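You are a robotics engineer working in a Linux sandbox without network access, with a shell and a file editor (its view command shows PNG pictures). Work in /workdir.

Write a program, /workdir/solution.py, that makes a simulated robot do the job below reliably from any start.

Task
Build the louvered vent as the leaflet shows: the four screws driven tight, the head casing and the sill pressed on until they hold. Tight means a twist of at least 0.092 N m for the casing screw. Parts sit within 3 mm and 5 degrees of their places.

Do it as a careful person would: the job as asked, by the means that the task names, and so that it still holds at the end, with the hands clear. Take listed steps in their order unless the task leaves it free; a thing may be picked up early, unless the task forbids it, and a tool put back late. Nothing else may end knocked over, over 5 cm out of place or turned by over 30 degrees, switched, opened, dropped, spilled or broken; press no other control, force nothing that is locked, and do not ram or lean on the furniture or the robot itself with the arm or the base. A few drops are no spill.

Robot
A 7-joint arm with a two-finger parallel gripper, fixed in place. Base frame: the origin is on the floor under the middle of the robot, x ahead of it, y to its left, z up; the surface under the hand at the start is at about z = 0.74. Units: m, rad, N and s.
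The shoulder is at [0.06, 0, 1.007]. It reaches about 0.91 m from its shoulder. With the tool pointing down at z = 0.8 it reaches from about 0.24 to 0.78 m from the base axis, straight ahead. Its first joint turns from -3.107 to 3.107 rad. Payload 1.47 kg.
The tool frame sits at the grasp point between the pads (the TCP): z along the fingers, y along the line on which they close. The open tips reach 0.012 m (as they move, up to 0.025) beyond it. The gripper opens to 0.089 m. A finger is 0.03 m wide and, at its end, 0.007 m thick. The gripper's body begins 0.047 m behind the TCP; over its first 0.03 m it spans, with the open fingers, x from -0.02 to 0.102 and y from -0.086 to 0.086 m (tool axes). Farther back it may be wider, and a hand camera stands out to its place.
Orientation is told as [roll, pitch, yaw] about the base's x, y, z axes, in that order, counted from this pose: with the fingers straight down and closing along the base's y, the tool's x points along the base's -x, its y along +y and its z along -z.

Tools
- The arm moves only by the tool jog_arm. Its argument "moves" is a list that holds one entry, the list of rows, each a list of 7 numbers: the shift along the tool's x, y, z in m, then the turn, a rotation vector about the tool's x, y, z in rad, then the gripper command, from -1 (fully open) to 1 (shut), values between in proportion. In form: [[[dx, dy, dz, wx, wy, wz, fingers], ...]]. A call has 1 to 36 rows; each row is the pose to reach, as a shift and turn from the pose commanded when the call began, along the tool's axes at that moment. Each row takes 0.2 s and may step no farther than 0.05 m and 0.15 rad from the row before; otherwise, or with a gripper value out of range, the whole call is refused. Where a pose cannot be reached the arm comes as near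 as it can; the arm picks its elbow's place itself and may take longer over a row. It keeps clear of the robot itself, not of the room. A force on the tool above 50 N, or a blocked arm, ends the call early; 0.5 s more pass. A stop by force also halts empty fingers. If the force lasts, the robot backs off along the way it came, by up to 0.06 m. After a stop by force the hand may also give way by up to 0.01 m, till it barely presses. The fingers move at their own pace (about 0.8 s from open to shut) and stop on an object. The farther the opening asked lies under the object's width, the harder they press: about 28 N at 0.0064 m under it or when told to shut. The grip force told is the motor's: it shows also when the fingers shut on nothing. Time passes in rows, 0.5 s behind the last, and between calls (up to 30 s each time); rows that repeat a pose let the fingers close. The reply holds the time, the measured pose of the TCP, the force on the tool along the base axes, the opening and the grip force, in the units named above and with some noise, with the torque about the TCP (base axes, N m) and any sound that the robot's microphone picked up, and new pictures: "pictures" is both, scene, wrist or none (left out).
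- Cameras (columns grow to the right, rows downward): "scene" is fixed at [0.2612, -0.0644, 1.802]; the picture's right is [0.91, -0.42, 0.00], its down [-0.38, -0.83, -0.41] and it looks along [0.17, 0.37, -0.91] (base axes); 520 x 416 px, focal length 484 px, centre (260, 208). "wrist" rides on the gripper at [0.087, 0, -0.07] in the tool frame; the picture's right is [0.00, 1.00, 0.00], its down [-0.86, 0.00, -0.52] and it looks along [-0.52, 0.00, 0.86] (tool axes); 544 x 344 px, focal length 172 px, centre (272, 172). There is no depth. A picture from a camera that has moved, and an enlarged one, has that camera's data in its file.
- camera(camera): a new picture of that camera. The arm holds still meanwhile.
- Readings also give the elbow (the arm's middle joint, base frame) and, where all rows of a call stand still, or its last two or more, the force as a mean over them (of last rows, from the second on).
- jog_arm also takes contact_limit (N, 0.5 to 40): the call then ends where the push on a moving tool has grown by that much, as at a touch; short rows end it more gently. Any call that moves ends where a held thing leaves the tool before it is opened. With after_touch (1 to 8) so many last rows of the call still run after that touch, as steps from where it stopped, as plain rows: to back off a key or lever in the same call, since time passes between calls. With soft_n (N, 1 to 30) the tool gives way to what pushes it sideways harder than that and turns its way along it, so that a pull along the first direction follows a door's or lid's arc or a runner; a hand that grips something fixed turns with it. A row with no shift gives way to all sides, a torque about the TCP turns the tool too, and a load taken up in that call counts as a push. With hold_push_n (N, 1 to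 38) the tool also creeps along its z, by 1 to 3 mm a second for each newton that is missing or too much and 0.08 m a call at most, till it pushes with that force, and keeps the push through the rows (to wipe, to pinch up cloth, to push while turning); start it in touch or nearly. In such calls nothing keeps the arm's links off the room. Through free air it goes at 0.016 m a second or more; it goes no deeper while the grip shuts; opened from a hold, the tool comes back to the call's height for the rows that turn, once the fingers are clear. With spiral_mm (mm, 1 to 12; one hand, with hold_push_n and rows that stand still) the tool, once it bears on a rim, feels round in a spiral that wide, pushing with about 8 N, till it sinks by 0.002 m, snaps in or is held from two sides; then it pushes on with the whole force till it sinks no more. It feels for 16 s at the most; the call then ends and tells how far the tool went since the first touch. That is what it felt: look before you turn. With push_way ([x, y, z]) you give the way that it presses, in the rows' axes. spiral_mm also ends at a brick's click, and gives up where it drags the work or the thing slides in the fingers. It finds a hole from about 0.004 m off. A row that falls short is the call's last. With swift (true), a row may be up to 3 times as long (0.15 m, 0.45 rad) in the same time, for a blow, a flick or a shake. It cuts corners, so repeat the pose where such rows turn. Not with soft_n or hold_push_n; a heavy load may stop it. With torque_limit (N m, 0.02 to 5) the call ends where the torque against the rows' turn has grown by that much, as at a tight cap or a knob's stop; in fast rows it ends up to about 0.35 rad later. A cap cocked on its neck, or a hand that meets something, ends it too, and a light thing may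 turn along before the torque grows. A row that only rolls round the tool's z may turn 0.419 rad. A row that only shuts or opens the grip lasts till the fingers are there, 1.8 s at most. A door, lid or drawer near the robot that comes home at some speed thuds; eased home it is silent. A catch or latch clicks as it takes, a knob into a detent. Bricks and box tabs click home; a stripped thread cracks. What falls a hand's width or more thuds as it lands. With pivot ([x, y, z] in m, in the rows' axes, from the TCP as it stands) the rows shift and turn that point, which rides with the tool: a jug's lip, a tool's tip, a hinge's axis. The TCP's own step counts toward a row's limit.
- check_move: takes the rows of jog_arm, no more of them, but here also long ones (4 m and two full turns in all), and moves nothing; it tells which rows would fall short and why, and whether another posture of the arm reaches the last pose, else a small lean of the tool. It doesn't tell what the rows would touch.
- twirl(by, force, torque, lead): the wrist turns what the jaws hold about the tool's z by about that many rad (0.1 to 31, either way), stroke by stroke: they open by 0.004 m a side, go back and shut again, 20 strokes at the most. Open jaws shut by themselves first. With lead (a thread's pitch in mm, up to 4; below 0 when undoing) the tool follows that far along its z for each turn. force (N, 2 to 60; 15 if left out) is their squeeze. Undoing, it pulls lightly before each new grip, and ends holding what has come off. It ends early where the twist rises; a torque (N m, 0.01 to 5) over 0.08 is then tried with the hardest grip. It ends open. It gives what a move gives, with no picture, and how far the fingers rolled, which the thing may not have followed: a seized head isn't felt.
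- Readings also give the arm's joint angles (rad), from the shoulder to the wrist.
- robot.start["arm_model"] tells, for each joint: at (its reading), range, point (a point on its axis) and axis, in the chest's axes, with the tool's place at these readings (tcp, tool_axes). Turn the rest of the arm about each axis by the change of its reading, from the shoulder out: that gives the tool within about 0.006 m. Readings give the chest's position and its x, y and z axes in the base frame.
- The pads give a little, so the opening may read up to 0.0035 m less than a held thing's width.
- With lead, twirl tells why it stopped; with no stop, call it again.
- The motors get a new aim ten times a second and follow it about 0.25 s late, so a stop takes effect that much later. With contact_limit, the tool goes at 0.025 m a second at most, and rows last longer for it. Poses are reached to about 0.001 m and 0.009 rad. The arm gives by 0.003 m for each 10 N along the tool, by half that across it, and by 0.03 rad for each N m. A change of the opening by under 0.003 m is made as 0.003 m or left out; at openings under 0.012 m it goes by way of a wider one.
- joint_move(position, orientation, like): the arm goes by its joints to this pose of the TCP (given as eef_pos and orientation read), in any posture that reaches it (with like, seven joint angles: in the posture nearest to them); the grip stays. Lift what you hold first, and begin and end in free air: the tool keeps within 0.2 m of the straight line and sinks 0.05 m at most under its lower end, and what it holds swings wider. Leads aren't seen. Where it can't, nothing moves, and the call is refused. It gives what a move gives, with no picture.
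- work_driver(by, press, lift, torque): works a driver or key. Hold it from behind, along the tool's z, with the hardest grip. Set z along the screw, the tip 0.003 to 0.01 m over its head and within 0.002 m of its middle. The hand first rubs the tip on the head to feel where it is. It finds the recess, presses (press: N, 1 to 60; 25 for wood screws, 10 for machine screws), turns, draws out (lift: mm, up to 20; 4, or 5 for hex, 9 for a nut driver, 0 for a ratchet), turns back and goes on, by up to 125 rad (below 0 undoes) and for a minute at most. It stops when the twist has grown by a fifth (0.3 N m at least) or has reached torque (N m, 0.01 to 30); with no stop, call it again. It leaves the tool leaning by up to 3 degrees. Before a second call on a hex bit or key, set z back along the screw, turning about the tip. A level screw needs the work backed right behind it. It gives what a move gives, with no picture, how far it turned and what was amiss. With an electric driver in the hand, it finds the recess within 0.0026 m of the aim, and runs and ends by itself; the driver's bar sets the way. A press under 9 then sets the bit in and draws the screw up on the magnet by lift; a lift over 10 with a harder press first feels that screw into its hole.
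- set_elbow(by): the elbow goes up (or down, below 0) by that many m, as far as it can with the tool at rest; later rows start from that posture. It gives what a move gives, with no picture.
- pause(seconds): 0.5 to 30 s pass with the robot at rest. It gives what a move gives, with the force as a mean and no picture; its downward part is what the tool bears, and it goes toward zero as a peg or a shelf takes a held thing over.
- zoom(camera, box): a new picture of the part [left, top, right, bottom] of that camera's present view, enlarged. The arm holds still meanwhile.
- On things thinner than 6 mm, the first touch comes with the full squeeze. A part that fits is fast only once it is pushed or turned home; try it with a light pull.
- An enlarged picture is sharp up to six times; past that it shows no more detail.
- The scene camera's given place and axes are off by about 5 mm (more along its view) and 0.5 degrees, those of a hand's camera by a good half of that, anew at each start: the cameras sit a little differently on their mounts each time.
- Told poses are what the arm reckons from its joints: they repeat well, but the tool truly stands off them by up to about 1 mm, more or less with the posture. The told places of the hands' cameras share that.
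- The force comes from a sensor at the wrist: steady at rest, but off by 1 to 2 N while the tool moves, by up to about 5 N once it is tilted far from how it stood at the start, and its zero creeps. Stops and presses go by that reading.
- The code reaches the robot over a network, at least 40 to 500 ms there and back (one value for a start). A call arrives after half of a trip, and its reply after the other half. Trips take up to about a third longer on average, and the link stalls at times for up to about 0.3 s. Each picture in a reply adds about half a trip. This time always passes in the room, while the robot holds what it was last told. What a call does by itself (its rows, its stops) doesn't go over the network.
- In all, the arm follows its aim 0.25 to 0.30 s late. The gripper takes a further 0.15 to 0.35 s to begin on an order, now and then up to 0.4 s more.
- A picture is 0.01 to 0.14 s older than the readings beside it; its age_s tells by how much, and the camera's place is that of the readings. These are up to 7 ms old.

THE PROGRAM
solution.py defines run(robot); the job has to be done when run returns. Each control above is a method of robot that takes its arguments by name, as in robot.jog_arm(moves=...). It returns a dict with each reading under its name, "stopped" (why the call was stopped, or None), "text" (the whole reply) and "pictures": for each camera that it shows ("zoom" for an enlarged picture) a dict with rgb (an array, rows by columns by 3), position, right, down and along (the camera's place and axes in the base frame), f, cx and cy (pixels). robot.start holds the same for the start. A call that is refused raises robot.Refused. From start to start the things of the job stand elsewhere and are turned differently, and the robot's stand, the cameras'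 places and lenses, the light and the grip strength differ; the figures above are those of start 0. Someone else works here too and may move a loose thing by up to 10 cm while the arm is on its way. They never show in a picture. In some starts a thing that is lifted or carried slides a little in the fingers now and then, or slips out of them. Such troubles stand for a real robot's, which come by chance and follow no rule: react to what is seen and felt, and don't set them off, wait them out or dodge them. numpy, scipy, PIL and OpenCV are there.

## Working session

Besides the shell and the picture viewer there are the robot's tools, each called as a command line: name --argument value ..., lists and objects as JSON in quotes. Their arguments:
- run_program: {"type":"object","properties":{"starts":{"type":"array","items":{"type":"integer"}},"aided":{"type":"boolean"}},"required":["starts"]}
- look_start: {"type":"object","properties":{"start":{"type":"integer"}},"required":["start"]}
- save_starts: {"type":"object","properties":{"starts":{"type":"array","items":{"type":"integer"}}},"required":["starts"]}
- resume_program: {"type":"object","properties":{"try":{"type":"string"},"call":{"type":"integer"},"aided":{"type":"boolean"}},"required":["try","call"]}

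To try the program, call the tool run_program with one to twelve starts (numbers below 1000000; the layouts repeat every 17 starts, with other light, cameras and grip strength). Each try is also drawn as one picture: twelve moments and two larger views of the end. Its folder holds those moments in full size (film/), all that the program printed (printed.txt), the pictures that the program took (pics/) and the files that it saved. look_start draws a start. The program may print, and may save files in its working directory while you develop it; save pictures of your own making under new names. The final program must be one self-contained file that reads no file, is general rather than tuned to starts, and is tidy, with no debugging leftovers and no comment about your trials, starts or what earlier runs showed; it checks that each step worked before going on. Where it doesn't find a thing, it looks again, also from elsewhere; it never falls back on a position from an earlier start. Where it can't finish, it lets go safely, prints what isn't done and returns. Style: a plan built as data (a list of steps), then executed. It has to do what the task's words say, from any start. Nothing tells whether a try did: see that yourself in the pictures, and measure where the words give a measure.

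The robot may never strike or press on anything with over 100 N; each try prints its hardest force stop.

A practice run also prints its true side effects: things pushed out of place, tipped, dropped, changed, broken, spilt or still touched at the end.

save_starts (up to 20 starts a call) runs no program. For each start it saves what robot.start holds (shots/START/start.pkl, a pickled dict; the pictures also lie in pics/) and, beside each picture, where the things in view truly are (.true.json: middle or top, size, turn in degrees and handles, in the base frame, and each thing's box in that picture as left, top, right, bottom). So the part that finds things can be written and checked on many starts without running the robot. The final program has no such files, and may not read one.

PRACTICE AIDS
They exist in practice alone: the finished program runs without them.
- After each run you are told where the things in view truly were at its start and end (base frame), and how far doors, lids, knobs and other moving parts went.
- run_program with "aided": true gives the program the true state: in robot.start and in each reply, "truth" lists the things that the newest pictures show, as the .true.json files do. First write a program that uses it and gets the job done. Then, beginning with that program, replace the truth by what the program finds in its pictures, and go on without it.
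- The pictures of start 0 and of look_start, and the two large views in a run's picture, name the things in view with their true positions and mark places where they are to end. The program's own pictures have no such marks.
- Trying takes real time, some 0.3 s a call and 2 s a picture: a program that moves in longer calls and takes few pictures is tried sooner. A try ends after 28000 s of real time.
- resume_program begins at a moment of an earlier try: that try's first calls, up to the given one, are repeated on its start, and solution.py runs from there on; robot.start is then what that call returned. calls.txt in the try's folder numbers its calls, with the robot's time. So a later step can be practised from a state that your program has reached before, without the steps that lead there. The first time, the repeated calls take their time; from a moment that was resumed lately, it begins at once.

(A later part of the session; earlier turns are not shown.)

```bash
cd /workdir/dev; cat p1_core.py; cat p2_parts.py
```

```text
"""Builds the louvered vent: nine slats, two side casings, four screws, the sill and the head casing.

Things are found with the camera on the hand and fitted by touch. PLAN, at the end, lists the steps.
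"""

from collections import defaultdict, namedtuple
from contextlib import contextmanager, suppress
from functools import cache
from itertools import pairwise, product

import cv2
import numpy as np
from scipy import ndimage
from scipy.optimize import least_squares
from scipy.spatial.transform import Rotation

X, Y, Z = np.eye(3)
MM = 0.001
DEG = np.pi / 180
TOOL_DOWN = np.diag([-1.0, 1.0, -1.0])


class Trouble(Exception):
    """A step could not be done."""


# ---------------------------------------------------------------- geometry

def unit(v):
    v = np.asarray(v, float)
    return v / np.linalg.norm(v)


def turn(vector):
    return cv2.Rodrigues(np.asarray(vector, float))[0]


def turn_of(R):
    return Rotation.from_matrix(R).as_rotvec()


def turn_between(a, b):
    """The rotation vector of the least turn that takes one unit vector to another."""
    axis = np.cross(a, b)
    sine = np.linalg.norm(axis)
    return axis * np.arctan2(sine, a @ b) / max(sine, 1e-12)


def heading(yaw):
    return np.array([np.cos(yaw), np.sin(yaw), 0.0])


def axes_from(z, x):
    """Axes whose z is given and whose x lies as near to x as it can."""
    z = unit(z)
    x = unit(x - z * (x @ z))
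    return np.column_stack([x, np.cross(z, x), z])


class Pose:
    """A place and three axes (the columns of R)."""

    def __init__(self, p=(0, 0, 0), R=np.eye(3)):
        self.p, self.R = np.array(p, float), np.array(R, float)

    @staticmethod
    def flat(x, y, z, yaw):
        return Pose((x, y, z), turn(Z * yaw))

    def __matmul__(self, other):
        if isinstance(other, Pose):
            return Pose(self.p + self.R @ other.p, self.R @ other.R)
        return self.p + np.asarray(other, float) @ self.R.T

    def __add__(self, shift):
        return Pose(self.p + shift, self.R)

    def __sub__(self, shift):
        return Pose(self.p - shift, self.R)

    def inv(self):
        return Pose(-self.R.T @ self.p, self.R.T)

    def local(self, points):
        return (np.asarray(points, float) - self.p) @ self.R

    def toward(self, other, share):
        spin = turn_of(self.R.T @ other.R)
        return Pose(self.p + share * (other.p - self.p), self.R @ turn(share * spin))

    def gap_to(self, other):
        """The distance and the angle between two poses."""
        return np.linalg.norm(other.p - self.p), np.linalg.norm(turn_of(self.R.T @ other.R))

    x = property(lambda self: self.R[:, 0])
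    y = property(lambda self: self.R[:, 1])
    z = property(lambda self: self.R[:, 2])
    yaw = property(lambda self: np.arctan2(self.R[1, 0], self.R[0, 0]))


# ---------------------------------------------------------------- the arm

class Kinematics:
    """The arm's joints, as robot.start tells them."""

    def __init__(self, start):
        model = start["arm_model"]
        chest = Pose(start["chest position"], np.array(start["chest axes"]).T)
        self.at = np.array(model["at"])
        self.low, self.high = np.array(model["range"]).T
        self.points = chest @ np.array(model["point"])
        self.axes = np.array([chest.R @ unit(a) for a in model["axis"]])
        tool_axes = Rotation.from_matrix(np.array(model["tool_axes"]).T).as_matrix()
        self.tool = chest @ Pose(model["tcp"], tool_axes)
        self.shoulder = self.points[1]

    def outward(self, point):
        """The yaw of the way from the shoulder to a point."""
        return np.arctan2(point[1] - self.shoulder[1], point[0] - self.shoulder[0])

    def forward(self, q):
        """The tool's pose, and a point and the axis of each joint."""
        R, t = np.eye(3), np.zeros(3)
        points, axes = np.empty((7, 3)), np.empty((7, 3))
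        for i in range(7):
            points[i], axes[i] = R @ self.points[i] + t, R @ self.axes[i]
            step = turn(self.axes[i] * (q[i] - self.at[i]))
            t = t + R @ (self.points[i] - step @ self.points[i])
            R = R @ step
        return Pose(t, R) @ self.tool, points, axes

    def solve(self, pose, q, rounds=40):
        """Joint angles near q for a pose, the elbow up; None if there are none."""
        q = np.array(q, float)
        free = [0, 1, 3, 4, 5, 6]
        q[2] = 0.0
        for _ in range(rounds):
            tool, points, axes = self.forward(q)
            miss = np.r_[pose.p - tool.p, 0.3 * cv2.Rodrigues(pose.R @ tool.R.T)[0].ravel()]
            if np.linalg.norm(miss) < 1e-4:
                q[6] = (q[6] + np.pi) % (2 * np.pi) - np.pi
                return q
            J = np.r_[np.cross(axes, tool.p - points).T, 0.3 * axes.T][:, free]
            step = np.linalg.solve(J.T @ J + 2e-5 * np.eye(6), J.T @ miss)
            q[free] += step * min(1.0, 0.5 / np.abs(step).max())
            q[3] = max(q[3], 0.42)
        return None

    def posture(self, pose):
        """The joint angles of the arm's usual posture at a pose, or None."""
        wrist = pose.p - 0.25 * pose.z
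        if np.linalg.norm(wrist - self.shoulder) > 0.73:
            return None
        q = np.array([self.outward(wrist), 0.5, 0.0, 1.5, 0.0, 1.1, 0.0])
        tool = self.forward(q)[0]
        q[6] = np.arctan2(pose.x @ tool.y, pose.x @ tool.x)
        return self.solve(pose, q)

    def ease(self, q):
        """How far a posture is from the arm's limits, in rad; below 0 it is out of reach."""
        if q is None:
            return -1.0
        return min((q - self.low).min(), (self.high - q).min(), q[3] - 0.55, (self.high[3] - q[3]) / 2,
                   q[5] - 0.15, 1.9 - abs(q[4]))


class Arm:
    """Moves the tool by poses in the base frame."""

    OPEN = 0.089

    def __init__(self, robot):
        self.robot = robot
        self.model = Kinematics(robot.start)
        self.fingers, self.sounds = -1.0, []
        self._read(robot.start)
        self.aim, self.readings = self.tool, 1

    def _read(self, reply):
        self.reply = reply
        R = Rotation.from_euler("xyz", reply["orientation"]).as_matrix() @ TOOL_DOWN
        self.tool = Pose(reply["eef_pos"], R)
        self.q = np.array(reply["joint angles"])
        self.force = np.array(reply["force"])
        self.moment = np.array(reply["moment"])
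        self.gap = reply["finger_gap"]
        self.sounds += [line for line in reply.get("text", "").splitlines() if line.startswith("heard")]

    def _jog(self, poses, **options):
        """One call. Rows count from the commanded pose, which is tracked in self.aim."""
        rows = []
        for pose in poses:
            step = self.aim.inv() @ pose
            rows.append([*map(float, step.p), *map(float, turn_of(step.R)), self.fingers])
        before = self.aim
        self._read(self.robot.jog_arm(moves=[rows], **options))
        distance, angle = self.tool.gap_to(poses[-1])
        yielding = "hold_push_n" in options or "soft_n" in options
        if self.reply["stopped"] and not yielding and "contact_limit" in options:
            way = poses[-1].p - before.p
            share = (self.tool.p - before.p) @ way / max(way @ way, 1e-12)
            self.aim = before.toward(poses[-1], np.clip(share, 0, 1))
            self.readings = min(self.readings, 4)
        elif self.reply["stopped"] or yielding or distance > 0.008 or angle > 0.06:
            self.aim, self.readings = self.tool, 1
        else:
            self.aim = poses[-1]
        return self.reply["stopped"]

    def follow(self, poses, step=0.045, spin=0.14, hold=0, **options):
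        """Go through the poses on straight lines. Tells why the arm was stopped, or None."""
        rows, last = [], self.aim
        for pose in poses:
            distance, angle = last.gap_to(pose)
            count = max(1, int(np.ceil(max(distance / step, angle / spin) - 1e-6)))
            rows += [last.toward(pose, (k + 1) / count) for k in range(count)]
            last = pose
        rows += [last] * hold
        while rows:
            count, spun = 1, 0.0
            while count < min(36, len(rows)) and spun < 2.5:
                spun += rows[count - 1].gap_to(rows[count])[1]
                count += 1
            stopped = self._jog(rows[:count], **options)
            if stopped or self.aim.gap_to(rows[count - 1])[0] > 1e-4:
                return stopped or "fell short"
            rows = rows[count:]
        return None

    def move(self, pose, **options):
        return self.follow([pose], **options)

    def glide(self, poses, **options):
        """A move through free air, whose end also refines the tracked command."""
        stopped = self.follow(poses, **options)
        if stopped:
            raise Trouble(f"the arm was stopped on its way: {stopped}")
        self.readings = min(self.readings + 1, 8)
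        self.aim = self.aim.toward(self.tool, 1 / self.readings)

    def unwinding(self):
        """The postures by which the arm regains its usual one; none if it has not drifted from it."""
        usual = self.model.posture(self.aim)
        if usual is None or np.abs(self.q - usual).max() < 0.6:
            return []
        return np.linspace(self.q, usual, 12)

    def unwind(self):
        orientation = Rotation.from_matrix(self.aim.R @ TOOL_DOWN).as_euler("xyz")
        with suppress(self.robot.Refused):
            self._read(self.robot.joint_move(position=self.aim.p.tolist(), orientation=orientation.tolist(),
                                             like=self.model.posture(self.aim).tolist()))
            self.aim, self.readings = self.tool, 1

    def set_gap(self, gap):
        self.fingers = float(np.clip(1 - 2 * gap / self.OPEN, -1, 1))
        self._jog([self.aim])
        return self.gap

    def heard(self, sound):
        """Whether a sound was heard since self.sounds was last cleared."""
        return any(sound in line for line in self.sounds)

    def bear_down(self, force, rows, **options):
        self.move(self.aim, hold=rows, hold_push_n=force, push_way=(self.aim.R.T @ -Z).tolist(), **options)

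    def ease_off(self, height, **options):
        """Rise from a push, in which the command lay deeper than the tool."""
        self.move(self.aim + height * Z, **options)
        self.aim, self.readings = self.tool, 1

    def raised(self, pose, height):
        """A pose lifted to a height, and drawn in toward the shoulder as far as the reach demands."""
        inward = unit((self.model.shoulder - pose.p) * (1, 1, 0))
        for draw in np.arange(0, 0.2, 0.02):
            raised = pose + max(0, height - pose.p[2]) * Z + draw * inward
            if raised.gap_to(pose)[0] < 1e-6 or self.model.ease(self.model.posture(raised)) > 0.05:
                return raised
        return pose + max(0, height - pose.p[2]) * Z

    def routes(self, start, goal, height, level):
        """The ways from above one pose to above another: by the joints, or straight with the load kept level."""
        first, last = self.raised(start, height), self.raised(goal, height)
        q0, q1 = self.model.posture(first), self.model.posture(last)
        if q0 is None or q1 is None:
            return
        if start is self.aim:
            q0[6] += 2 * np.pi * np.round((self.q[6] - q0[6]) / (2 * np.pi))
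        distance = first.gap_to(last)[0]
        if not level:
            count = max(1, int(np.abs(q1 - q0).max() / 0.1), int(distance / 0.04))
            yield [first, *(self.model.forward(q0 + (q1 - q0) * k / count)[0] for k in range(1, count)), last]
            return
        change = last.R @ first.R.T
        tilt = turn_between(change[2], Z)
        nearest = Pose(R=change @ turn(-tilt)).yaw
        for twist in (nearest, nearest - np.copysign(2 * np.pi, nearest)):
            count = max(1, int(np.hypot(twist, np.linalg.norm(tilt)) / 0.11), int(distance / 0.025))
            way = [Pose(first.p + share * (last.p - first.p), turn(share * twist * Z) @ turn(share * tilt) @ first.R)
                   for share in np.linspace(0, 1, count + 1)]
            postures = [q0] + [self.model.posture(pose) for pose in way[1:]]
            if all(self.model.ease(q) > 0 for q in postures[1:-1]) and np.abs(np.diff(postures, axis=0)).max() < 0.5:
                yield way


def finger_reach(gap):
    """How far the fingertips reach beyond the TCP."""
    return (25 - 13 * (gap / Arm.OPEN) ** 2.5) * MM


def hand_blocks(gap):
    """The corners of the two fingers and of the palm, in the tool's axes."""
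    finger = np.array([(x * MM, gap / 2 + y * MM, finger_reach(gap) - back * MM)
                       for x in (-16, 16) for y, back in ((0, 0), (8, 0), (0, 60), (22, 60))])
    palm = np.array([(x, y, z) for x in (-28, 30) for y in (-75, 75) for z in (-45, -90)]) * MM
    return finger, finger * (1, -1, 1), palm


def hand_spheres(gap):
    """The hand as spheres in the tool's axes: rows of x, y, z and radius."""
    inner, tip, knuckle = gap / MM / 2, finger_reach(gap) / MM, 48 + 26 * gap / Arm.OPEN
    half = [(x, inner + 3.5, tip - back, 3.5) for x in (-12.5, -6, 0, 6, 12.5) for back in (3.5, 12, 22)]
    half += [(x, inner + 9, tip - back, 4) for x in (-4, 4) for back in (10, 17, 25, 34)]
    half += [(x, y, z, radius) for x in (-7, 7) for y, z, radius in (
        (inner + 8, tip - 48, 9), ((inner + 8 + knuckle) / 2, -36, 11), (knuckle, -45, 12), (knuckle, -62, 12))]
    half += [(x, y, z, 14) for x in (-14, 16) for y in (12, 38) for z in (-59, -80)]
    half += [(-42, 8, -94, 14), (-42, 8, -121, 14), (0, 13, -110, 40), (0, 13, -145, 40), (0, 0, -190, 50),
             (0, 0, -247, 65), (55, 0, -100, 18), (91, 0, -84, 23), (91, 0, -102, 23)]
    return np.r_[half, np.array(half) * (1, -1, 1, 1)] * MM


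def grasp(point, yaw, lean, width, edge=0.0, roll=0.0):
    """The tool's pose that has the fingertips at a point: their middle, or a place along their edge.

    The camera points toward the yaw; a lean above 0 raises it, about the line on which the jaws close.
    """
    R = turn(heading(yaw) * roll) @ axes_from(-Z, heading(yaw)) @ turn(Y * lean)
    return Pose(np.asarray(point) + 3 * MM * Z - R @ (edge, 0, finger_reach(width) - 3 * MM), R)


# ---------------------------------------------------------------- the parts

# Each material's tone as it differs from the table's: log(red / green), log(blue / green) and
# log(green); then how far the hue and the brightness may stray.
MATERIALS = {
    "table": ((0.0, 0.0, -0.2), 0.055, 1.0),
    "pine": ((0.24, -0.13, 0.45), 0.07, 0.35),
    "cream": ((0.17, -0.02, 0.45), 0.06, 0.4),
    "dark": ((0.39, -0.13, -0.55), 0.11, 0.9),
    "slat": ((0.52, -0.2, -0.1), 0.11, 0.7),
    "steel": ((0.14, 0.1, -0.2), 0.07, 2.0),
    "orange": ((0.85, -0.55, -0.2), 0.33, 1.0),
    "blue": ((-0.35, 0.65, -0.5), 0.3, 1.0),
}


def rectangle(x0, x1, y0, y1):
    return np.array([(x0, y0), (x1, y0), (x1, y1), (x0, y1)]) * MM


def circle(radius, x=0, y=0):
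    angles = np.linspace(0, 2 * np.pi, 16, endpoint=False)
    return (np.c_[np.cos(angles), np.sin(angles)] * radius + (x, y)) * MM


def upright(outline, *heights):
    """The corners of an outline in x and y, set at some heights (mm)."""
    return np.array([(x, y, z * MM) for x, y in outline for z in heights])


def lengthwise(section, *places):
    """The corners of a section in y and z, set at some places along x (mm)."""
    return np.array([(x * MM, y, z) for y, z in section for x in places])


def rounded_box(half, radius, bottom, top):
    """The corners of a square bar with rounded edges (mm)."""
    angles = np.linspace(0, np.pi / 2, 4)
    rings = []
    for angle in angles:
        quarter = (np.c_[np.cos(angles), np.sin(angles)] * np.cos(angle) * radius + half - radius) * MM
        inset = radius * (1 - np.sin(angle))
        rings += [upright(quarter * signs, bottom + inset, top - inset)
                  for signs in ((1, 1), (-1, 1), (-1, -1), (1, -1))]
    return np.vstack(rings)


class Part:
    """A part in its own axes: x along it, z up, the origin under its middle.

    pieces: (material, corners) of convex pieces, whose outlines are fitted to pictures.
    holes: (material, rim) of holes in it.
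    faces: (material, height, outlines, margin) of top faces, by which it is searched for.
    """

    def __init__(self, name, size, pieces, faces=(), holes=()):
        self.name, self.pieces, self.faces, self.holes = name, pieces, faces, holes
        self.length, self.width, self.height = np.array(size) * MM
        self.corners = np.vstack([corners for _, corners in pieces])
        low, high = self.corners.min(0), self.corners.max(0)
        low[2] = min(low[2], 0)
        self.middle, self.half = (low + high) / 2, (high - low) / 2
        self.flips = [Pose(self.middle, turn(np.pi * axis)) @ Pose(-self.middle) for axis in (0 * Z, Z, X, Y)]
        self.box = np.c_[low, high].ravel() / MM
        self.bulk = self.grid(0.025)

    def restings(self, pose, table):
        """The poses in which the part may rest along the line on which it lies: on the table, or propped up."""
        middle = pose @ self.middle
        for quarter, about in product(range(4), (0, np.pi)):
            if middle[2] < table + 0.022:
                level = Pose.flat(*middle[:2], table + self.half[2 - quarter % 2], pose.yaw)
            else:
                level = Pose(middle - 0.01 * Z, axes_from(Z - pose.x * pose.x[2], pose.x))
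            yield level @ Pose(R=turn(Z * about) @ turn(X * quarter * np.pi / 2)) @ Pose(-self.middle)

    def grid(self, spacing):
        """Points that fill the part's box."""
        ticks = [np.linspace(-half, half, 2 + int(2 * half / spacing)) for half in self.half]
        return self.middle + np.stack(np.meshgrid(*ticks), -1).reshape(-1, 3)


FRAME_HEIGHT = 50 * MM
SCREW_HOLES = np.array([(u, v, 50) for v in (74, -74) for u in (-105, 105)]) * MM
HOLE_SHADE = 0.7 * MM
PEGS = [(u, side * v) for u, v in ((-156, 30), (-50, 74), (50, 74), (156, 45)) for side in (1, -1)]
FRAME_BOXES = [*((u - 3, u + 3, v - 3, v + 3, 50, 58) for u, v in PEGS),
               *((-165, 165, v - 9, v + 9, 0, 50) for v in (-73, 73)),
               *((u - 9, u + 9, -82, 82, 0, 50) for u in (-156, 156)),
               *((-157, 157, v - 9, v + 9, 0, 16) for v in (-90, 90)),
               *((u - 8, u + 8, -74, 74, 0, 16) for u in (-173, 173))]
GROOVE_MOUTHS = (23.65 + 28 * (np.arange(9) - 4)) * MM
GROOVE_LENGTH = 62.8 * MM
RACK_SLOTS = 28 * (np.arange(9) - 4) * MM
RACK_BOXES = [(-80, 80, -135, 135, 0, 4), (-80, -67.5, -135, 135, 0, 25), (67.5, 80, -135, 135, 0, 25),
              *((-80, 80, max(y - 10, -135), min(y + 10, 135), 0, 25) for y in range(-126, 127, 28))]
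RACK_HEIGHT = 25 * MM
SLAT_FOOT = 5 * MM
PEG_HEIGHT = 8 * MM
END_PEGS = 156 * MM
KEYSTONE = np.array([(-11, -20.5), (11, -20.5), (16.5, 20.5), (-16.5, 20.5)]) * MM
SCREW_HEAD = Pose((0, 0, 4.5 * MM), turn(Y * 5.5 * DEG))
SCREW_TIP = SCREW_HEAD @ Pose((26.2 * MM, 0, 0))
SCREW_STANDS = 15 * MM
DRIVER_FOOT = 7 * MM
STAND_HEIGHT = 70 * MM
CROSS = [rectangle(-6, 6, -1.2, 1.2), rectangle(-1.2, 1.2, -6, 6)]
HAND_DRIVER_FACES = [("not blue", 197, CROSS, 4)]
BIT_SIDE = np.array([(0, 0.5), (7.1, 3), (15, 3)]) * MM

FRAME = Part("frame", (330, 164, 50), [("pine", upright(rectangle(-165, 165, -82, 82), 50))], [
    ("pine", 50, [rectangle(-165, 165, -82, -64), rectangle(-165, 165, 64, 82),
                  rectangle(-165, -147, -82, 82), rectangle(147, 165, -82, 82)], 14)])
SLAT = Part("slat", (131, 7, 58), [
    ("slat", np.r_[lengthwise(rectangle(-3.5, 3.5, 7, 51), -65.5, 65.5),
                   lengthwise(rectangle(-3.5, 3.5, 3, 55), -63.5, 63.5),
                   lengthwise(rectangle(-1.2, 1.2, 0, 58), -62.2, 62.2)])])
SLOTTED = np.r_[SLAT.corners[SLAT.corners[:, 2] > 0.02] + SLAT_FOOT * Z, upright(rectangle(-65.5, 65.5, -3.5, 3.5), 25)]
RACK = Part("rack", (131, 231, 63), [("slat", SLOTTED + y * Y) for y in RACK_SLOTS],
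            [("slat", 45, [rectangle(-68, 68, y - 6, y + 6) for y in RACK_SLOTS / MM], 16)])
CASING = Part("side casing", (287, 32, 13),
              [("cream", upright(rectangle(-143.5, 143.5, -16, 16), 0, 13))],
              [("cream", 11, [rectangle(-143.5, 143.5, -16, 16)], 8)],
              [("cream", upright(circle(2.7, x), 13)) for x in (-105, 105)])
SILL = Part("sill", (196, 23, 27),
            [("dark", np.r_[upright(rectangle(-98, 98, -11.5, 11.5), 0, 22.5),
                            upright(rectangle(-98, 98, -7, 7), 27)])],
            [("dark", 18, [rectangle(-98, 98, -12, 12)], 12)])
HEAD = Part("head casing", (196, 41, 30),
            [("cream", np.r_[upright(rectangle(-80, 80, -19.75, 19.75), 0),
                             upright(rectangle(-98, 98, -19.75, 19.75), 16)]),
             ("cream", upright(rectangle(-98, 98, 14.75, 19.75), 16, 26)),
             ("dark", upright(KEYSTONE, 16, 30))],
            [("cream", 16, [rectangle(-98, -17, -20, 20), rectangle(17, 98, -20, 20)], 8),
             ("dark", 27, [KEYSTONE], 6)])
SCREW = Part("screw", (28.5, 9, 9),
             [("not table", SCREW_HEAD @ np.r_[lengthwise(circle(2.5), -2.9), lengthwise(circle(3.8), -1.3, 2.3)]),
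              ("not table", SCREW_HEAD @ np.r_[lengthwise(circle(1.8), 2, 24.5), lengthwise(circle(1), 26.2)])],
             [(material, 3.5, [rectangle(-2.3, 2.3, -4.2, 4.2), rectangle(0, 26, -2, 2)], 4)
              for material in ("thin steel", "not table")])
STANDING_HEAD = Part("screw head", (9, 9, 15), [("not cream", upright(circle(4.4), 10.5, 13.5))])
DRIVER = Part("driver", (42, 42, 220), [("orange", rounded_box(21, 6.5, 112.7, 220))],
              [("not orange", 227, CROSS, 6), ("orange", 227, [rectangle(-18, 18, -18, 18)], 14)])
DRIVER_BOX = (-22, 22, -22, 22, 60, 221)
```

```bash
cd /workdir/dev; cat p4_room.py
```

```text
# ---------------------------------------------------------------- the hand in the room

TABLE = 0.74
LITTER = 31
SLIDE = 22 * MM
RISES = (0, 0.075, 0.1, 0.125, 0.15, 0.18, 0.21, 0.25, 0.3, 0.36, 0.44)
FLAT = (20 * MM, 20 * MM, 0, 0, 0, 0.3)
ANYHOW = (3 * MM, 3 * MM, 3 * MM, 0.1, 0.1, 0.1)
STANDING = (5 * MM, 5 * MM, MM, 0.02, 0.02, 0.2)


class Ground:
    """What lies on the table round a point, from a picture taken above it.

    known: the corners of convex things that are left out of it.
    """

    SPAN = 0.16

    def __init__(self, view, middle, known=()):
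        self.middle, self.eye = middle + 3 * MM * Z, view.camera.p
        table = view.flatten(view.likeness("table"), self.middle, self.SPAN, MM)[0]
        free = np.uint8(cv2.medianBlur(table, 3) > 0.2)
        self.table = cv2.morphologyEx(free, cv2.MORPH_OPEN, np.ones((5, 5), np.uint8))
        for corners in known:
            hull = cv2.convexHull(np.int32(self._cells(self._shadows(corners)[0]) + 0.5))
            cv2.fillConvexPoly(free, hull, 1)
            cv2.polylines(free, [hull], True, 1, thickness=4)
        self.open = cv2.distanceTransform(cv2.medianBlur(free, 9), cv2.DIST_L2, 5) * MM
        if self.table.any():
            cv2.fillConvexPoly(self.table, cv2.convexHull(cv2.findNonZero(self.table)), 1)
            free |= 1 - cv2.erode(self.table, np.ones((5, 5), np.uint8))
        self.distance = cv2.distanceTransform(free, cv2.DIST_L2, 5) * MM

    def _shadows(self, points):
        """Where on the table some points show in the picture, and how much enlarged."""
        scale = (self.eye[2] - self.middle[2]) / np.maximum(self.eye[2] - points[:, 2], MM)
        return self.eye + (points - self.eye) * scale[:, None], scale

    def _cells(self, points):
        return (points - self.middle)[:, :2] / MM + int(self.SPAN / MM)

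    def bears(self, points):
        return View.sample(self.table, self._cells(points)[None]).all()

    def shows_empty(self, points, radii):
        """Which spheres the camera has seen through, down to the table or to a known thing."""
        shadows, scale = self._shadows(points)
        return View.sample(self.open, self._cells(shadows)[None])[0] > (radii + 3 * MM) * scale

    def clearance(self, points, radii):
        beside = View.sample(self.distance, self._cells(points)[None])[0]
        above = np.maximum(0, points[:, 2] - self.middle[2] + (3 - LITTER) * MM)
        return (np.hypot(beside, above) - radii).min()


class Room:
    """The table and the things on it, as boxes: x, y and z limits (mm) in the axes of a pose."""

    def __init__(self):
        self.things = {}
        self.put("robot", Pose(), (-100, 110, -100, 100, 0, 1080))
        for name, top in (("table", 0), ("litter", LITTER), ("unseen", 270)):
            self.put(name, Pose(TABLE * Z), (-2000, 2000, -2000, 2000, -500, top))

    def put(self, name, pose, *boxes):
        low, high = np.reshape(boxes, (-1, 1, 3, 2)).transpose(3, 0, 1, 2) * MM
        self.things[name] = (pose, (low + high) / 2, (high - low) / 2)

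    def drop(self, name):
        self.things.pop(name, None)

    @contextmanager
    def having(self, name, pose, *boxes):
        """Count a thing in for a while."""
        self.put(name, pose, *boxes)
        try:
            yield
        finally:
            self.drop(name)

    def low_boxes(self):
        """The corners of each box that stands less than a hand high on the table."""
        signs = np.array([(x, y, z) for x in (-1, 1) for y in (-1, 1) for z in (-1, 1)])
        boxes = [pose @ (middle + signs * half) for pose, middles, halves in self.things.values()
                 for middle, half in zip(middles, halves)]
        return [corners for corners in boxes if np.abs(corners[:, 2] - TABLE).max() < 0.1]

    def depths(self, view, names):
        """For each pixel of a view, the depth of the nearest of the things whose names begin in some ways."""
        depth = np.full(view.depth.shape, 9.0, np.float32)
        rays = view.ray(np.dstack(np.indices(depth.shape)[::-1]))
        for name, (pose, middles, halves) in self.things.items():
            if name.startswith(names) and not name.startswith(("litter", "robot", "leaflet")):
                slopes = np.float32(1 / (rays @ pose.R + 1e-9)).transpose(2, 0, 1).copy()
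                for middle, half in zip(np.float32(middles - pose.local(view.camera.p)), np.float32(halves)):
                    reach, spread = middle[0, :, None, None] * slopes, half[0, :, None, None] * np.abs(slopes)
                    near, far = (reach - spread).max(0), (reach + spread).min(0)
                    depth = np.where((0 < near) & (near < far), np.minimum(depth, near), depth)
        return depth

    def distances(self, points, skip=(), only=""):
        """How far some points are from the things. skip and only hold beginnings of their names."""
        least = np.full(len(points), np.inf)
        for name, (pose, middles, halves) in self.things.items():
            if name.startswith(only) and not name.startswith(tuple(skip)):
                out = np.abs(pose.local(points) - middles) - halves
                apart = np.linalg.norm(np.maximum(out, 0), axis=-1) + np.minimum(out.max(-1), 0)
                least = np.minimum(least, apart.min(0))
        return least

    def clearance(self, points, radii=0, skip=(), only=""):
        return (self.distances(np.atleast_2d(points), skip, only) - radii).min()


def best_of(options, merit):
    """From (cost, option) pairs, the option with the most merit for its cost; None if none has any."""
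    best, most = None, -np.inf
    for cost, option in sorted(options, key=lambda pair: pair[0]):
        if 1 - cost <= most:
            break
        worth = merit(option)
        if worth > 0 and worth - cost > most:
            best, most = option, worth - cost
    return best


def ring(radius, count):
    """No offset, and then some level ones round it."""
    return [np.zeros(3), *(radius * heading(2 * np.pi * k / count) for k in range(count))]


def spiral(spacing, count):
    """Level offsets that cover a disc evenly, from its middle outward."""
    return [0.55 * spacing * np.sqrt(k) * heading(2.4 * k) for k in range(count)]


class Worker:
    """Moves, looks, takes and lets go.

    hold is the pose of the held part in the tool's axes; source is its pose and its ground when it was taken.
    leads are the places at which parts were seen, and astray the place at which each was last lost.
    """

    def __init__(self, robot):
        self.arm = Arm(robot)
        self.eye = Eye(self.arm)
        self.room = Room()
        self.table = TABLE
        self.leads = defaultdict(list)
        self.part = self.hold = self.source = self.grip_gap = self.ground = None
        self.astray, self.tried = {}, []
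        self.faults = Trouble, robot.Refused, ValueError, cv2.error

    def on_table(self, point):
        return np.r_[point[:2], self.table]

    def _spheres(self, pose, q, gap):
        """The hand, the held part, and the outer forearm wherever the arm may choose to put its elbow."""
        _, shoulder, _, elbow, _, wrist, _ = self.arm.model.forward(q)[1]
        elbows = [wrist + turn(unit(wrist - shoulder) * swing) @ (elbow - wrist) for swing in (-0.6, 0, 0.6)]
        hand, forearm = hand_spheres(gap), np.vstack([np.linspace(wrist, end, 7)[:5] for end in elbows])
        forearm = forearm[np.linalg.norm((forearm - shoulder)[:, :2], axis=1) > 0.2]
        load = self.hold @ self.part.bulk if self.part else np.empty((0, 3))
        return (np.r_[pose @ hand[:, :3], forearm, pose @ load],
                np.r_[hand[:, 3], np.full(len(forearm), 0.06), np.zeros(len(load))])

    def room_for(self, points, radii, skip=()):
        """The room that some spheres leave to the known things, and to the small ones on the table."""
        if self.ground is None or "litter" in skip:
            return self.room.clearance(points, radii, skip), np.inf
        unseen = ~self.ground.shows_empty(points, radii)
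        things = min(self.room.clearance(points, radii, ["litter", "leaflet", *skip]),
                     self.room.clearance(points, np.where(unseen, radii, -1), only="leaflet"))
        return things, self.ground.clearance(points, radii)

    def clearance(self, pose, q=None):
        q = self.arm.model.posture(pose) if q is None else q
        return -1.0 if q is None else min(self.room_for(*self._spheres(pose, q, self.arm.gap)))

    def merit(self, pose, gap=None, skip=(), margin=0.01):
        """1 for a pose that is easy to reach and well clear of things, 0 or less for one that won't do."""
        q = self.arm.model.posture(pose) if pose.z[2] < -0.3 else None
        ease = self.arm.model.ease(q)
        if ease <= 0:
            return -1.0
        things, litter = self.room_for(*self._spheres(pose, q, gap or self.arm.gap), skip)
        return min(1.0, ease / 0.35, things / margin, litter / (3 * MM))

    def nearness(self, goal, start=None):
        """1 if the joints need not turn on the way to a pose, and the less the more they do."""
        q = self.arm.q if start is None else self.arm.model.posture(start)
        return np.exp(-np.abs(self.arm.model.posture(goal) - q).sum() / 20)

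    def choose(self, options, what, merit=None):
        choice = best_of(options, merit or self.merit)
        if choice is None:
            raise Trouble(f"no way to {what}")
        return choice

    def untried(self, grip):
        """Whether a grip is unlike those that have failed in this step."""
        return not any(np.all(np.less(grip.gap_to(tried), (0.012, 0.3))) for tried in self.tried)

    def glide(self, *poses, **options):
        try:
            self.arm.glide(poses, **options)
        finally:
            self.check_hold()

    def travel(self, goal):
        """Go to a pose through free air. An empty hand stops on the way if the arm's posture has drifted."""
        way = self._way_to(goal)
        if self.part:
            return self.glide(*way, goal)
        self.glide(*way)
        for _ in range(5):
            postures = self.arm.unwinding()
            if not len(postures):
                break
            if min(self.clearance(self.arm.model.forward(q)[0], q) for q in postures) > 0.025:
                self.arm.unwind()
                break
            higher = self.arm.raised(self.arm.aim, self.arm.aim.p[2] + 0.06)
            if min(self.merit(higher), self.merit(higher.toward(self.arm.aim, 0.5))) <= 0:
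                break
            self.glide(higher)
        if max(self.arm.aim.gap_to(goal)) > 2 * MM:
            self.glide(*self._way_to(goal), goal)

    def _way_to(self, goal):
        """A safe way to a place above a pose: a direct one, else by way of a place high up before the robot."""
        start, model = self.arm.aim, self.arm.model
        if self.clearance(goal) < 0:
            raise Trouble("there is no room for the hand")
        for margin in (SLIDE if self.part else 15 * MM, 8 * MM):
            way = self._direct_way(start, goal, margin)
            if way:
                return way
            hub = self.on_table(model.shoulder) + 0.42 * heading(model.outward((start.p + goal.p) / 2)) + 0.36 * Z
            for stop in (Pose(hub, start.R), Pose(hub, goal.R), Pose(hub, start.toward(goal, 0.5).R)):
                if self.merit(stop) > 0.3:
                    legs = self._direct_way(start, stop, margin), self._direct_way(stop, goal, margin)
                    if all(legs):
                        return [*legs[0], stop, *legs[1]]
        raise Trouble("no free way for the arm")

    def _direct_way(self, start, goal, margin):
        """The lowest way from above one pose to above another that keeps a margin, or None."""
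        ends = self.clearance(start), self.clearance(goal)
        need = np.clip(min(ends) - 2 * MM, 3 * MM, margin)
        for level, rise in product((True, False) if self.part else (False,), RISES):
            for way in self.arm.routes(start, goal, self.table + rise, level):
                legs = (start.toward(way[0], 0.5), goal.toward(way[-1], 0.5))
                if (all(self.clearance(pose) >= need for pose in way)
                        and all(self.clearance(leg) > min(need, end - MM) for leg, end in zip(legs, ends))):
                    return way
        return None

    def look_down(self, target, distance, yaw=None, slant=0.0):
        """Bring the camera over a target, as near as can be to the way asked."""
        yaw = self.arm.model.outward(target) if yaw is None else yaw
        options = [(abs(swing) / 3 + abs(tip) + 2 * more,
                    self.eye.aimed(target, yaw + swing, slant + tip, distance + more))
                   for swing in (0, 0.4, -0.4, 0.8, -0.8, 1.4, -1.4) for tip in (0, 0.15, -0.15, 0.3, 0.5)
                   for more in (0, 0.06, 0.12)]
        self.travel(self.choose(options, "look there"))

    def feel(self, goal, limit=4, step=0.045):
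        """Move till the hand meets something. Tells how far short of the goal it ended."""
        way = unit(goal.p - self.arm.aim.p)
        self.arm.move(goal, step=step, contact_limit=limit)
        self.check_hold()
        return (goal.p - self.arm.tool.p) @ way

    def shut_on(self, part, hold, width, leeway):
        """Shut the fingers, and tell whether they hold something of about a width."""
        before = self.arm.gap
        if abs(self.arm.set_gap(0) - width) < leeway:
            self.part, self.hold, self.grip_gap = part, hold, self.arm.gap
            self.source = self.arm.tool @ hold, self.ground
            return True
        note("   closed to", self.arm.gap * 1000)
        self.arm.set_gap(before)
        return False

    def check_hold(self):
        """Tell from the opening whether the held part is still there."""
        if self.part and "left the tool" in (self.arm.reply["stopped"] or ""):
            self.arm.set_gap(0)
        if self.part and self.arm.gap < min(0.4 * self.grip_gap, self.grip_gap - 2 * MM):
            lost, self.part = self.part, None
            self.lose(lost, self.arm.tool @ self.hold @ lost.middle)
            raise Trouble(f"the {lost.name} slipped out of the fingers")

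    def lose(self, part, point):
        self.astray[part] = self.on_table(point)
        self.leads[part].insert(0, self.astray[part])

    def note_ground(self, view, spot, part, pose):
        """Note what lies on the table round a spot, beside a part and the known things."""
        self.ground = Ground(view, spot, self.room.low_boxes() + [pose @ corners for _, corners in part.pieces])

    def decoys(self, points, alike):
        """Which points lie in mid-air, in known things that look like a part, or where the leaflet may show it."""
        heights = points[:, 2] - self.table
        printed = (self.room.things["leaflet"][0].local(points)[:, 1] > 0) & (heights > 0.02)
        return printed | (heights > 0.1) | (self.room.distances(points, only=alike) < MM)

    def survey(self, part, spot, alike, guesses):
        """Look at a spot from four sides for a part that lies anyhow. Gives its pose, or None."""
        outward, views = self.arm.model.outward(spot), []
        self.ground = None
        self.arm.set_gap(0.085)
        for swing, slant in ((0, 35), (80, 35), (-80, 35), (0, 0)):
            self.look_down(spot + 0.03 * Z, 0.3, outward + swing * DEG, slant * DEG)
            views.append(self.eye.look(spot + 0.03 * Z, 0.085 + part.half[0]))
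        ways = [flat for _, flat in views[-1].search(part.faces, spot, 0.2, 3 * MM)] if part.faces else []
        ways = [flat for flat in ways if not self.decoys((flat @ part.middle)[None], "frame")]
        lookout = Lookout(views, part, self.room, alike)
        pose, score = lookout.find(spot, 0.15, lambda points: self.decoys(points, alike), guesses)
        if part.faces:
            ways += part.restings(pose, self.table)
        fits = [fit_outline(views, part, way, ANYHOW, 4 * MM) for way in (pose, *ways)]
        pose, share = max(fits, key=lambda fit: fit[1] + 0.04 * fit[0].z[2])
        note("   FITS", [f"{fit[1]:.2f} {fit[0].z[2]:.1f}" for fit in fits])
        note("   SURVEY", part.name, score, share, self.frame.local(pose @ part.middle) * 1000, self.frame.R.T @ pose.R)
        LOG.append(dict(kind="fallen", n=Proxy.n, part=part.name, pose=PP(pose), spot=spot, state=flat_state(self)))
        if score < 0.25 or part.faces and share < 0.1:
            return None
        self.note_ground(views[-1], spot, part, pose)
        return pose

    def find_astray(self, part, where, alike, guesses):
        """The pose of a part that was dropped. If it is not where it fell, the places round about are searched."""
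        for offset in ring(0.18, 6):
            spot = where + offset
            for _ in range(3):
                pose = self.survey(part, spot, alike, guesses)
                if pose is None:
                    break
                spot, before = self.on_table(pose @ part.middle), spot
                if np.linalg.norm(spot - before) < 0.075:
                    self.astray[part] = spot
                    return pose
        raise Trouble(f"the {part.name} was not found again")

    def room_to_take(self, grip, gap):
        """The merit of a grip that the hand reaches along its fingers."""
        worth = 1.0
        for back in (0, 0.015, 0.04):
            if worth > 0:
                worth = min(worth, self.merit(grip - back * grip.z, gap, margin=1.5 * MM))
        return worth

    def ways_out(self, start):
        """Paths of the tool that draw the held part along its own plane, one end tipped up or not, and then up."""
        pose = start @ self.hold
        body, paths = pose @ self.part.corners, [[start + 3 * MM * Z]]
        for way in [pose.R @ unit(way) for way in product((-1, 0, 1), [0], (-1, 0, 1)) if any(way)]:
            if way[2] > -0.2:
                paths += [[start + far * way] for far in (0.02, 0.045, 0.075, 0.11)]
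            if abs(way[2]) < 0.4:
                heel = Pose(body[np.argmin(body @ (way + 0.1 * Z))])
                for tip in (turn(angle * unit(np.cross(way, Z))) for angle in (0.3, 0.55)):
                    tipped = heel @ Pose(2 * MM * Z, tip) @ heel.inv() @ start
                    paths += [[tipped, tipped + far * tip @ way] for far in (0.03, 0.07)]
        paths = [[start, *path, path[-1] + 0.075 * Z] for path in paths]
        return [path for path in paths if all(self.arm.model.posture(pose) is not None for pose in path[1:])]

    def draw_out(self, unloaded):
        """Lift the held part clear of what it lies among. A snag is not forced."""
        hand = hand_spheres(self.arm.gap)
        points = np.r_[self.hold @ self.part.grid(7 * MM), hand[:, :3]]
        radii = np.r_[np.zeros(len(points) - len(hand)), hand[:, 3]]

        def rubbing(path):
            total = 0.0
            for first, last in pairwise(path):
                distance, angle = first.gap_to(last)
                for share in np.linspace(1, 0, 1 + int((distance + angle / 20) / 0.006), endpoint=False):
                    apart = self.room.distances(first.toward(last, share) @ points, ["litter", "leaflet"])
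                    total += np.maximum(0, radii - apart).sum()
                total += distance / 2 + angle / 10
            return total

        def fresh(path):
            return not any(np.all(np.less(pose.gap_to(snag), (6 * MM, 0.1))) for pose in path[1:] for snag in snags)

        trail, snags, bearable = [self.arm.aim], [], np.inf
        while len(snags) < 8:
            path = min(filter(fresh, self.ways_out(trail[-1])), key=rubbing, default=None)
            if path is None or rubbing(path) > bearable:
                break
            bearable = min(bearable, rubbing(path) + 0.15)
            note("   draw out", [(self.frame.R.T @ (p.p - trail[-1].p) * 1000, round(trail[-1].gap_to(p)[1], 2)) for p in path[1:]], rubbing(path), self.arm.force - unloaded)
            for goal in path[1:]:
                strain = max(0, (self.arm.force - unloaded) @ unit(goal.p - self.arm.aim.p))
                if self.feel(goal, 3.5 + strain) > 3 * MM:
                    snags.append(goal)
                    self.feel(trail[-1] + 0.1 * MM * Z)
                    break
                trail.append(goal)
            else:
                return
        for back in trail[-2::-1]:
            self.feel(back)
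        self.let_go(self.grip_gap + 9 * MM)
        self.glide(self.arm.aim - 0.04 * self.arm.aim.z)
        raise Trouble("the part is caught where it lies")

    def gauge(self, place):
        """Touch the held part down at a pose where it will rest, to learn how far it has slid in the fingers."""
        goal = place @ self.hold.inv()
        self.glide(goal + SLIDE * Z)
        slid = self.feel(goal - 4 * MM * Z, 3, 3 * MM) - 4 * MM
        self.hold = (goal + slid * Z).inv() @ place
        self.rise(4 * MM)

    def lay_down(self, pose, gap):
        """Lower the held part toward a pose till it touches, let go, and draw the fingers back."""
        goal = pose @ self.hold.inv()
        self.travel(goal + min(SLIDE, self.part.height) * Z)
        self.feel(goal - 3 * MM * Z, 2.5, 2 * MM)
        self.let_go(gap)
        self.glide(self.arm.aim + 0.01 * Z - 0.035 * self.arm.aim.z)

    def drag(self, part, pose, normal, shifts, freedom):
        """Slide a part with the fingertips on its upper face, to where it has more freedom.

        shifts: (cost, point of the touch, shift) to choose from.
        """
        body, down = pose @ part.grid(6 * MM), -unit(normal + Z)
        least = np.minimum(self.room_for(body, 0), 0) - 2 * MM

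        def merit(option):
            touch, shift = option
            if any(np.any(self.room_for(body + share * shift, 0) < least) for share in np.linspace(0.2, 1, 5)):
                return -1.0
            worth = min(self.merit(touch + share * shift, MM, margin=2 * MM) for share in (0, 0.5, 1))
            return worth > 0 and worth * freedom(shift)

        options = []
        for (cost, point, shift), turned in product(shifts, np.arange(4) * np.pi / 2):
            touch = Pose(point - (finger_reach(0) + 3 * MM) * down, axes_from(down, heading(pose.yaw + turned)))
            options.append((cost + np.linalg.norm(shift) + 0.05 * abs(np.sin(turned)), (touch, shift)))
        touch, shift = self.choose(options, f"take or shift the {part.name}", merit)
        note("   DRAG", self.frame.R.T @ shift * 1000, merit((touch, shift)))
        self.arm.set_gap(0)
        with self.room.having("stray", pose, part.box):
            self.travel(touch - 0.03 * touch.z)
        self.feel(touch + 8 * MM * touch.z, 2, 3 * MM)
        self.arm.move(self.arm.aim + shift, step=4 * MM, hold_push_n=4, push_way=(touch.R.T @ -normal).tolist())
        self.arm.ease_off(0.04)
        self.astray[part] = self.on_table(pose @ part.middle + shift)

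    def let_go(self, gap):
        self.part = None
        self.arm.set_gap(gap)

    def rise(self, height):
        self.glide(self.arm.aim + height * Z)
```

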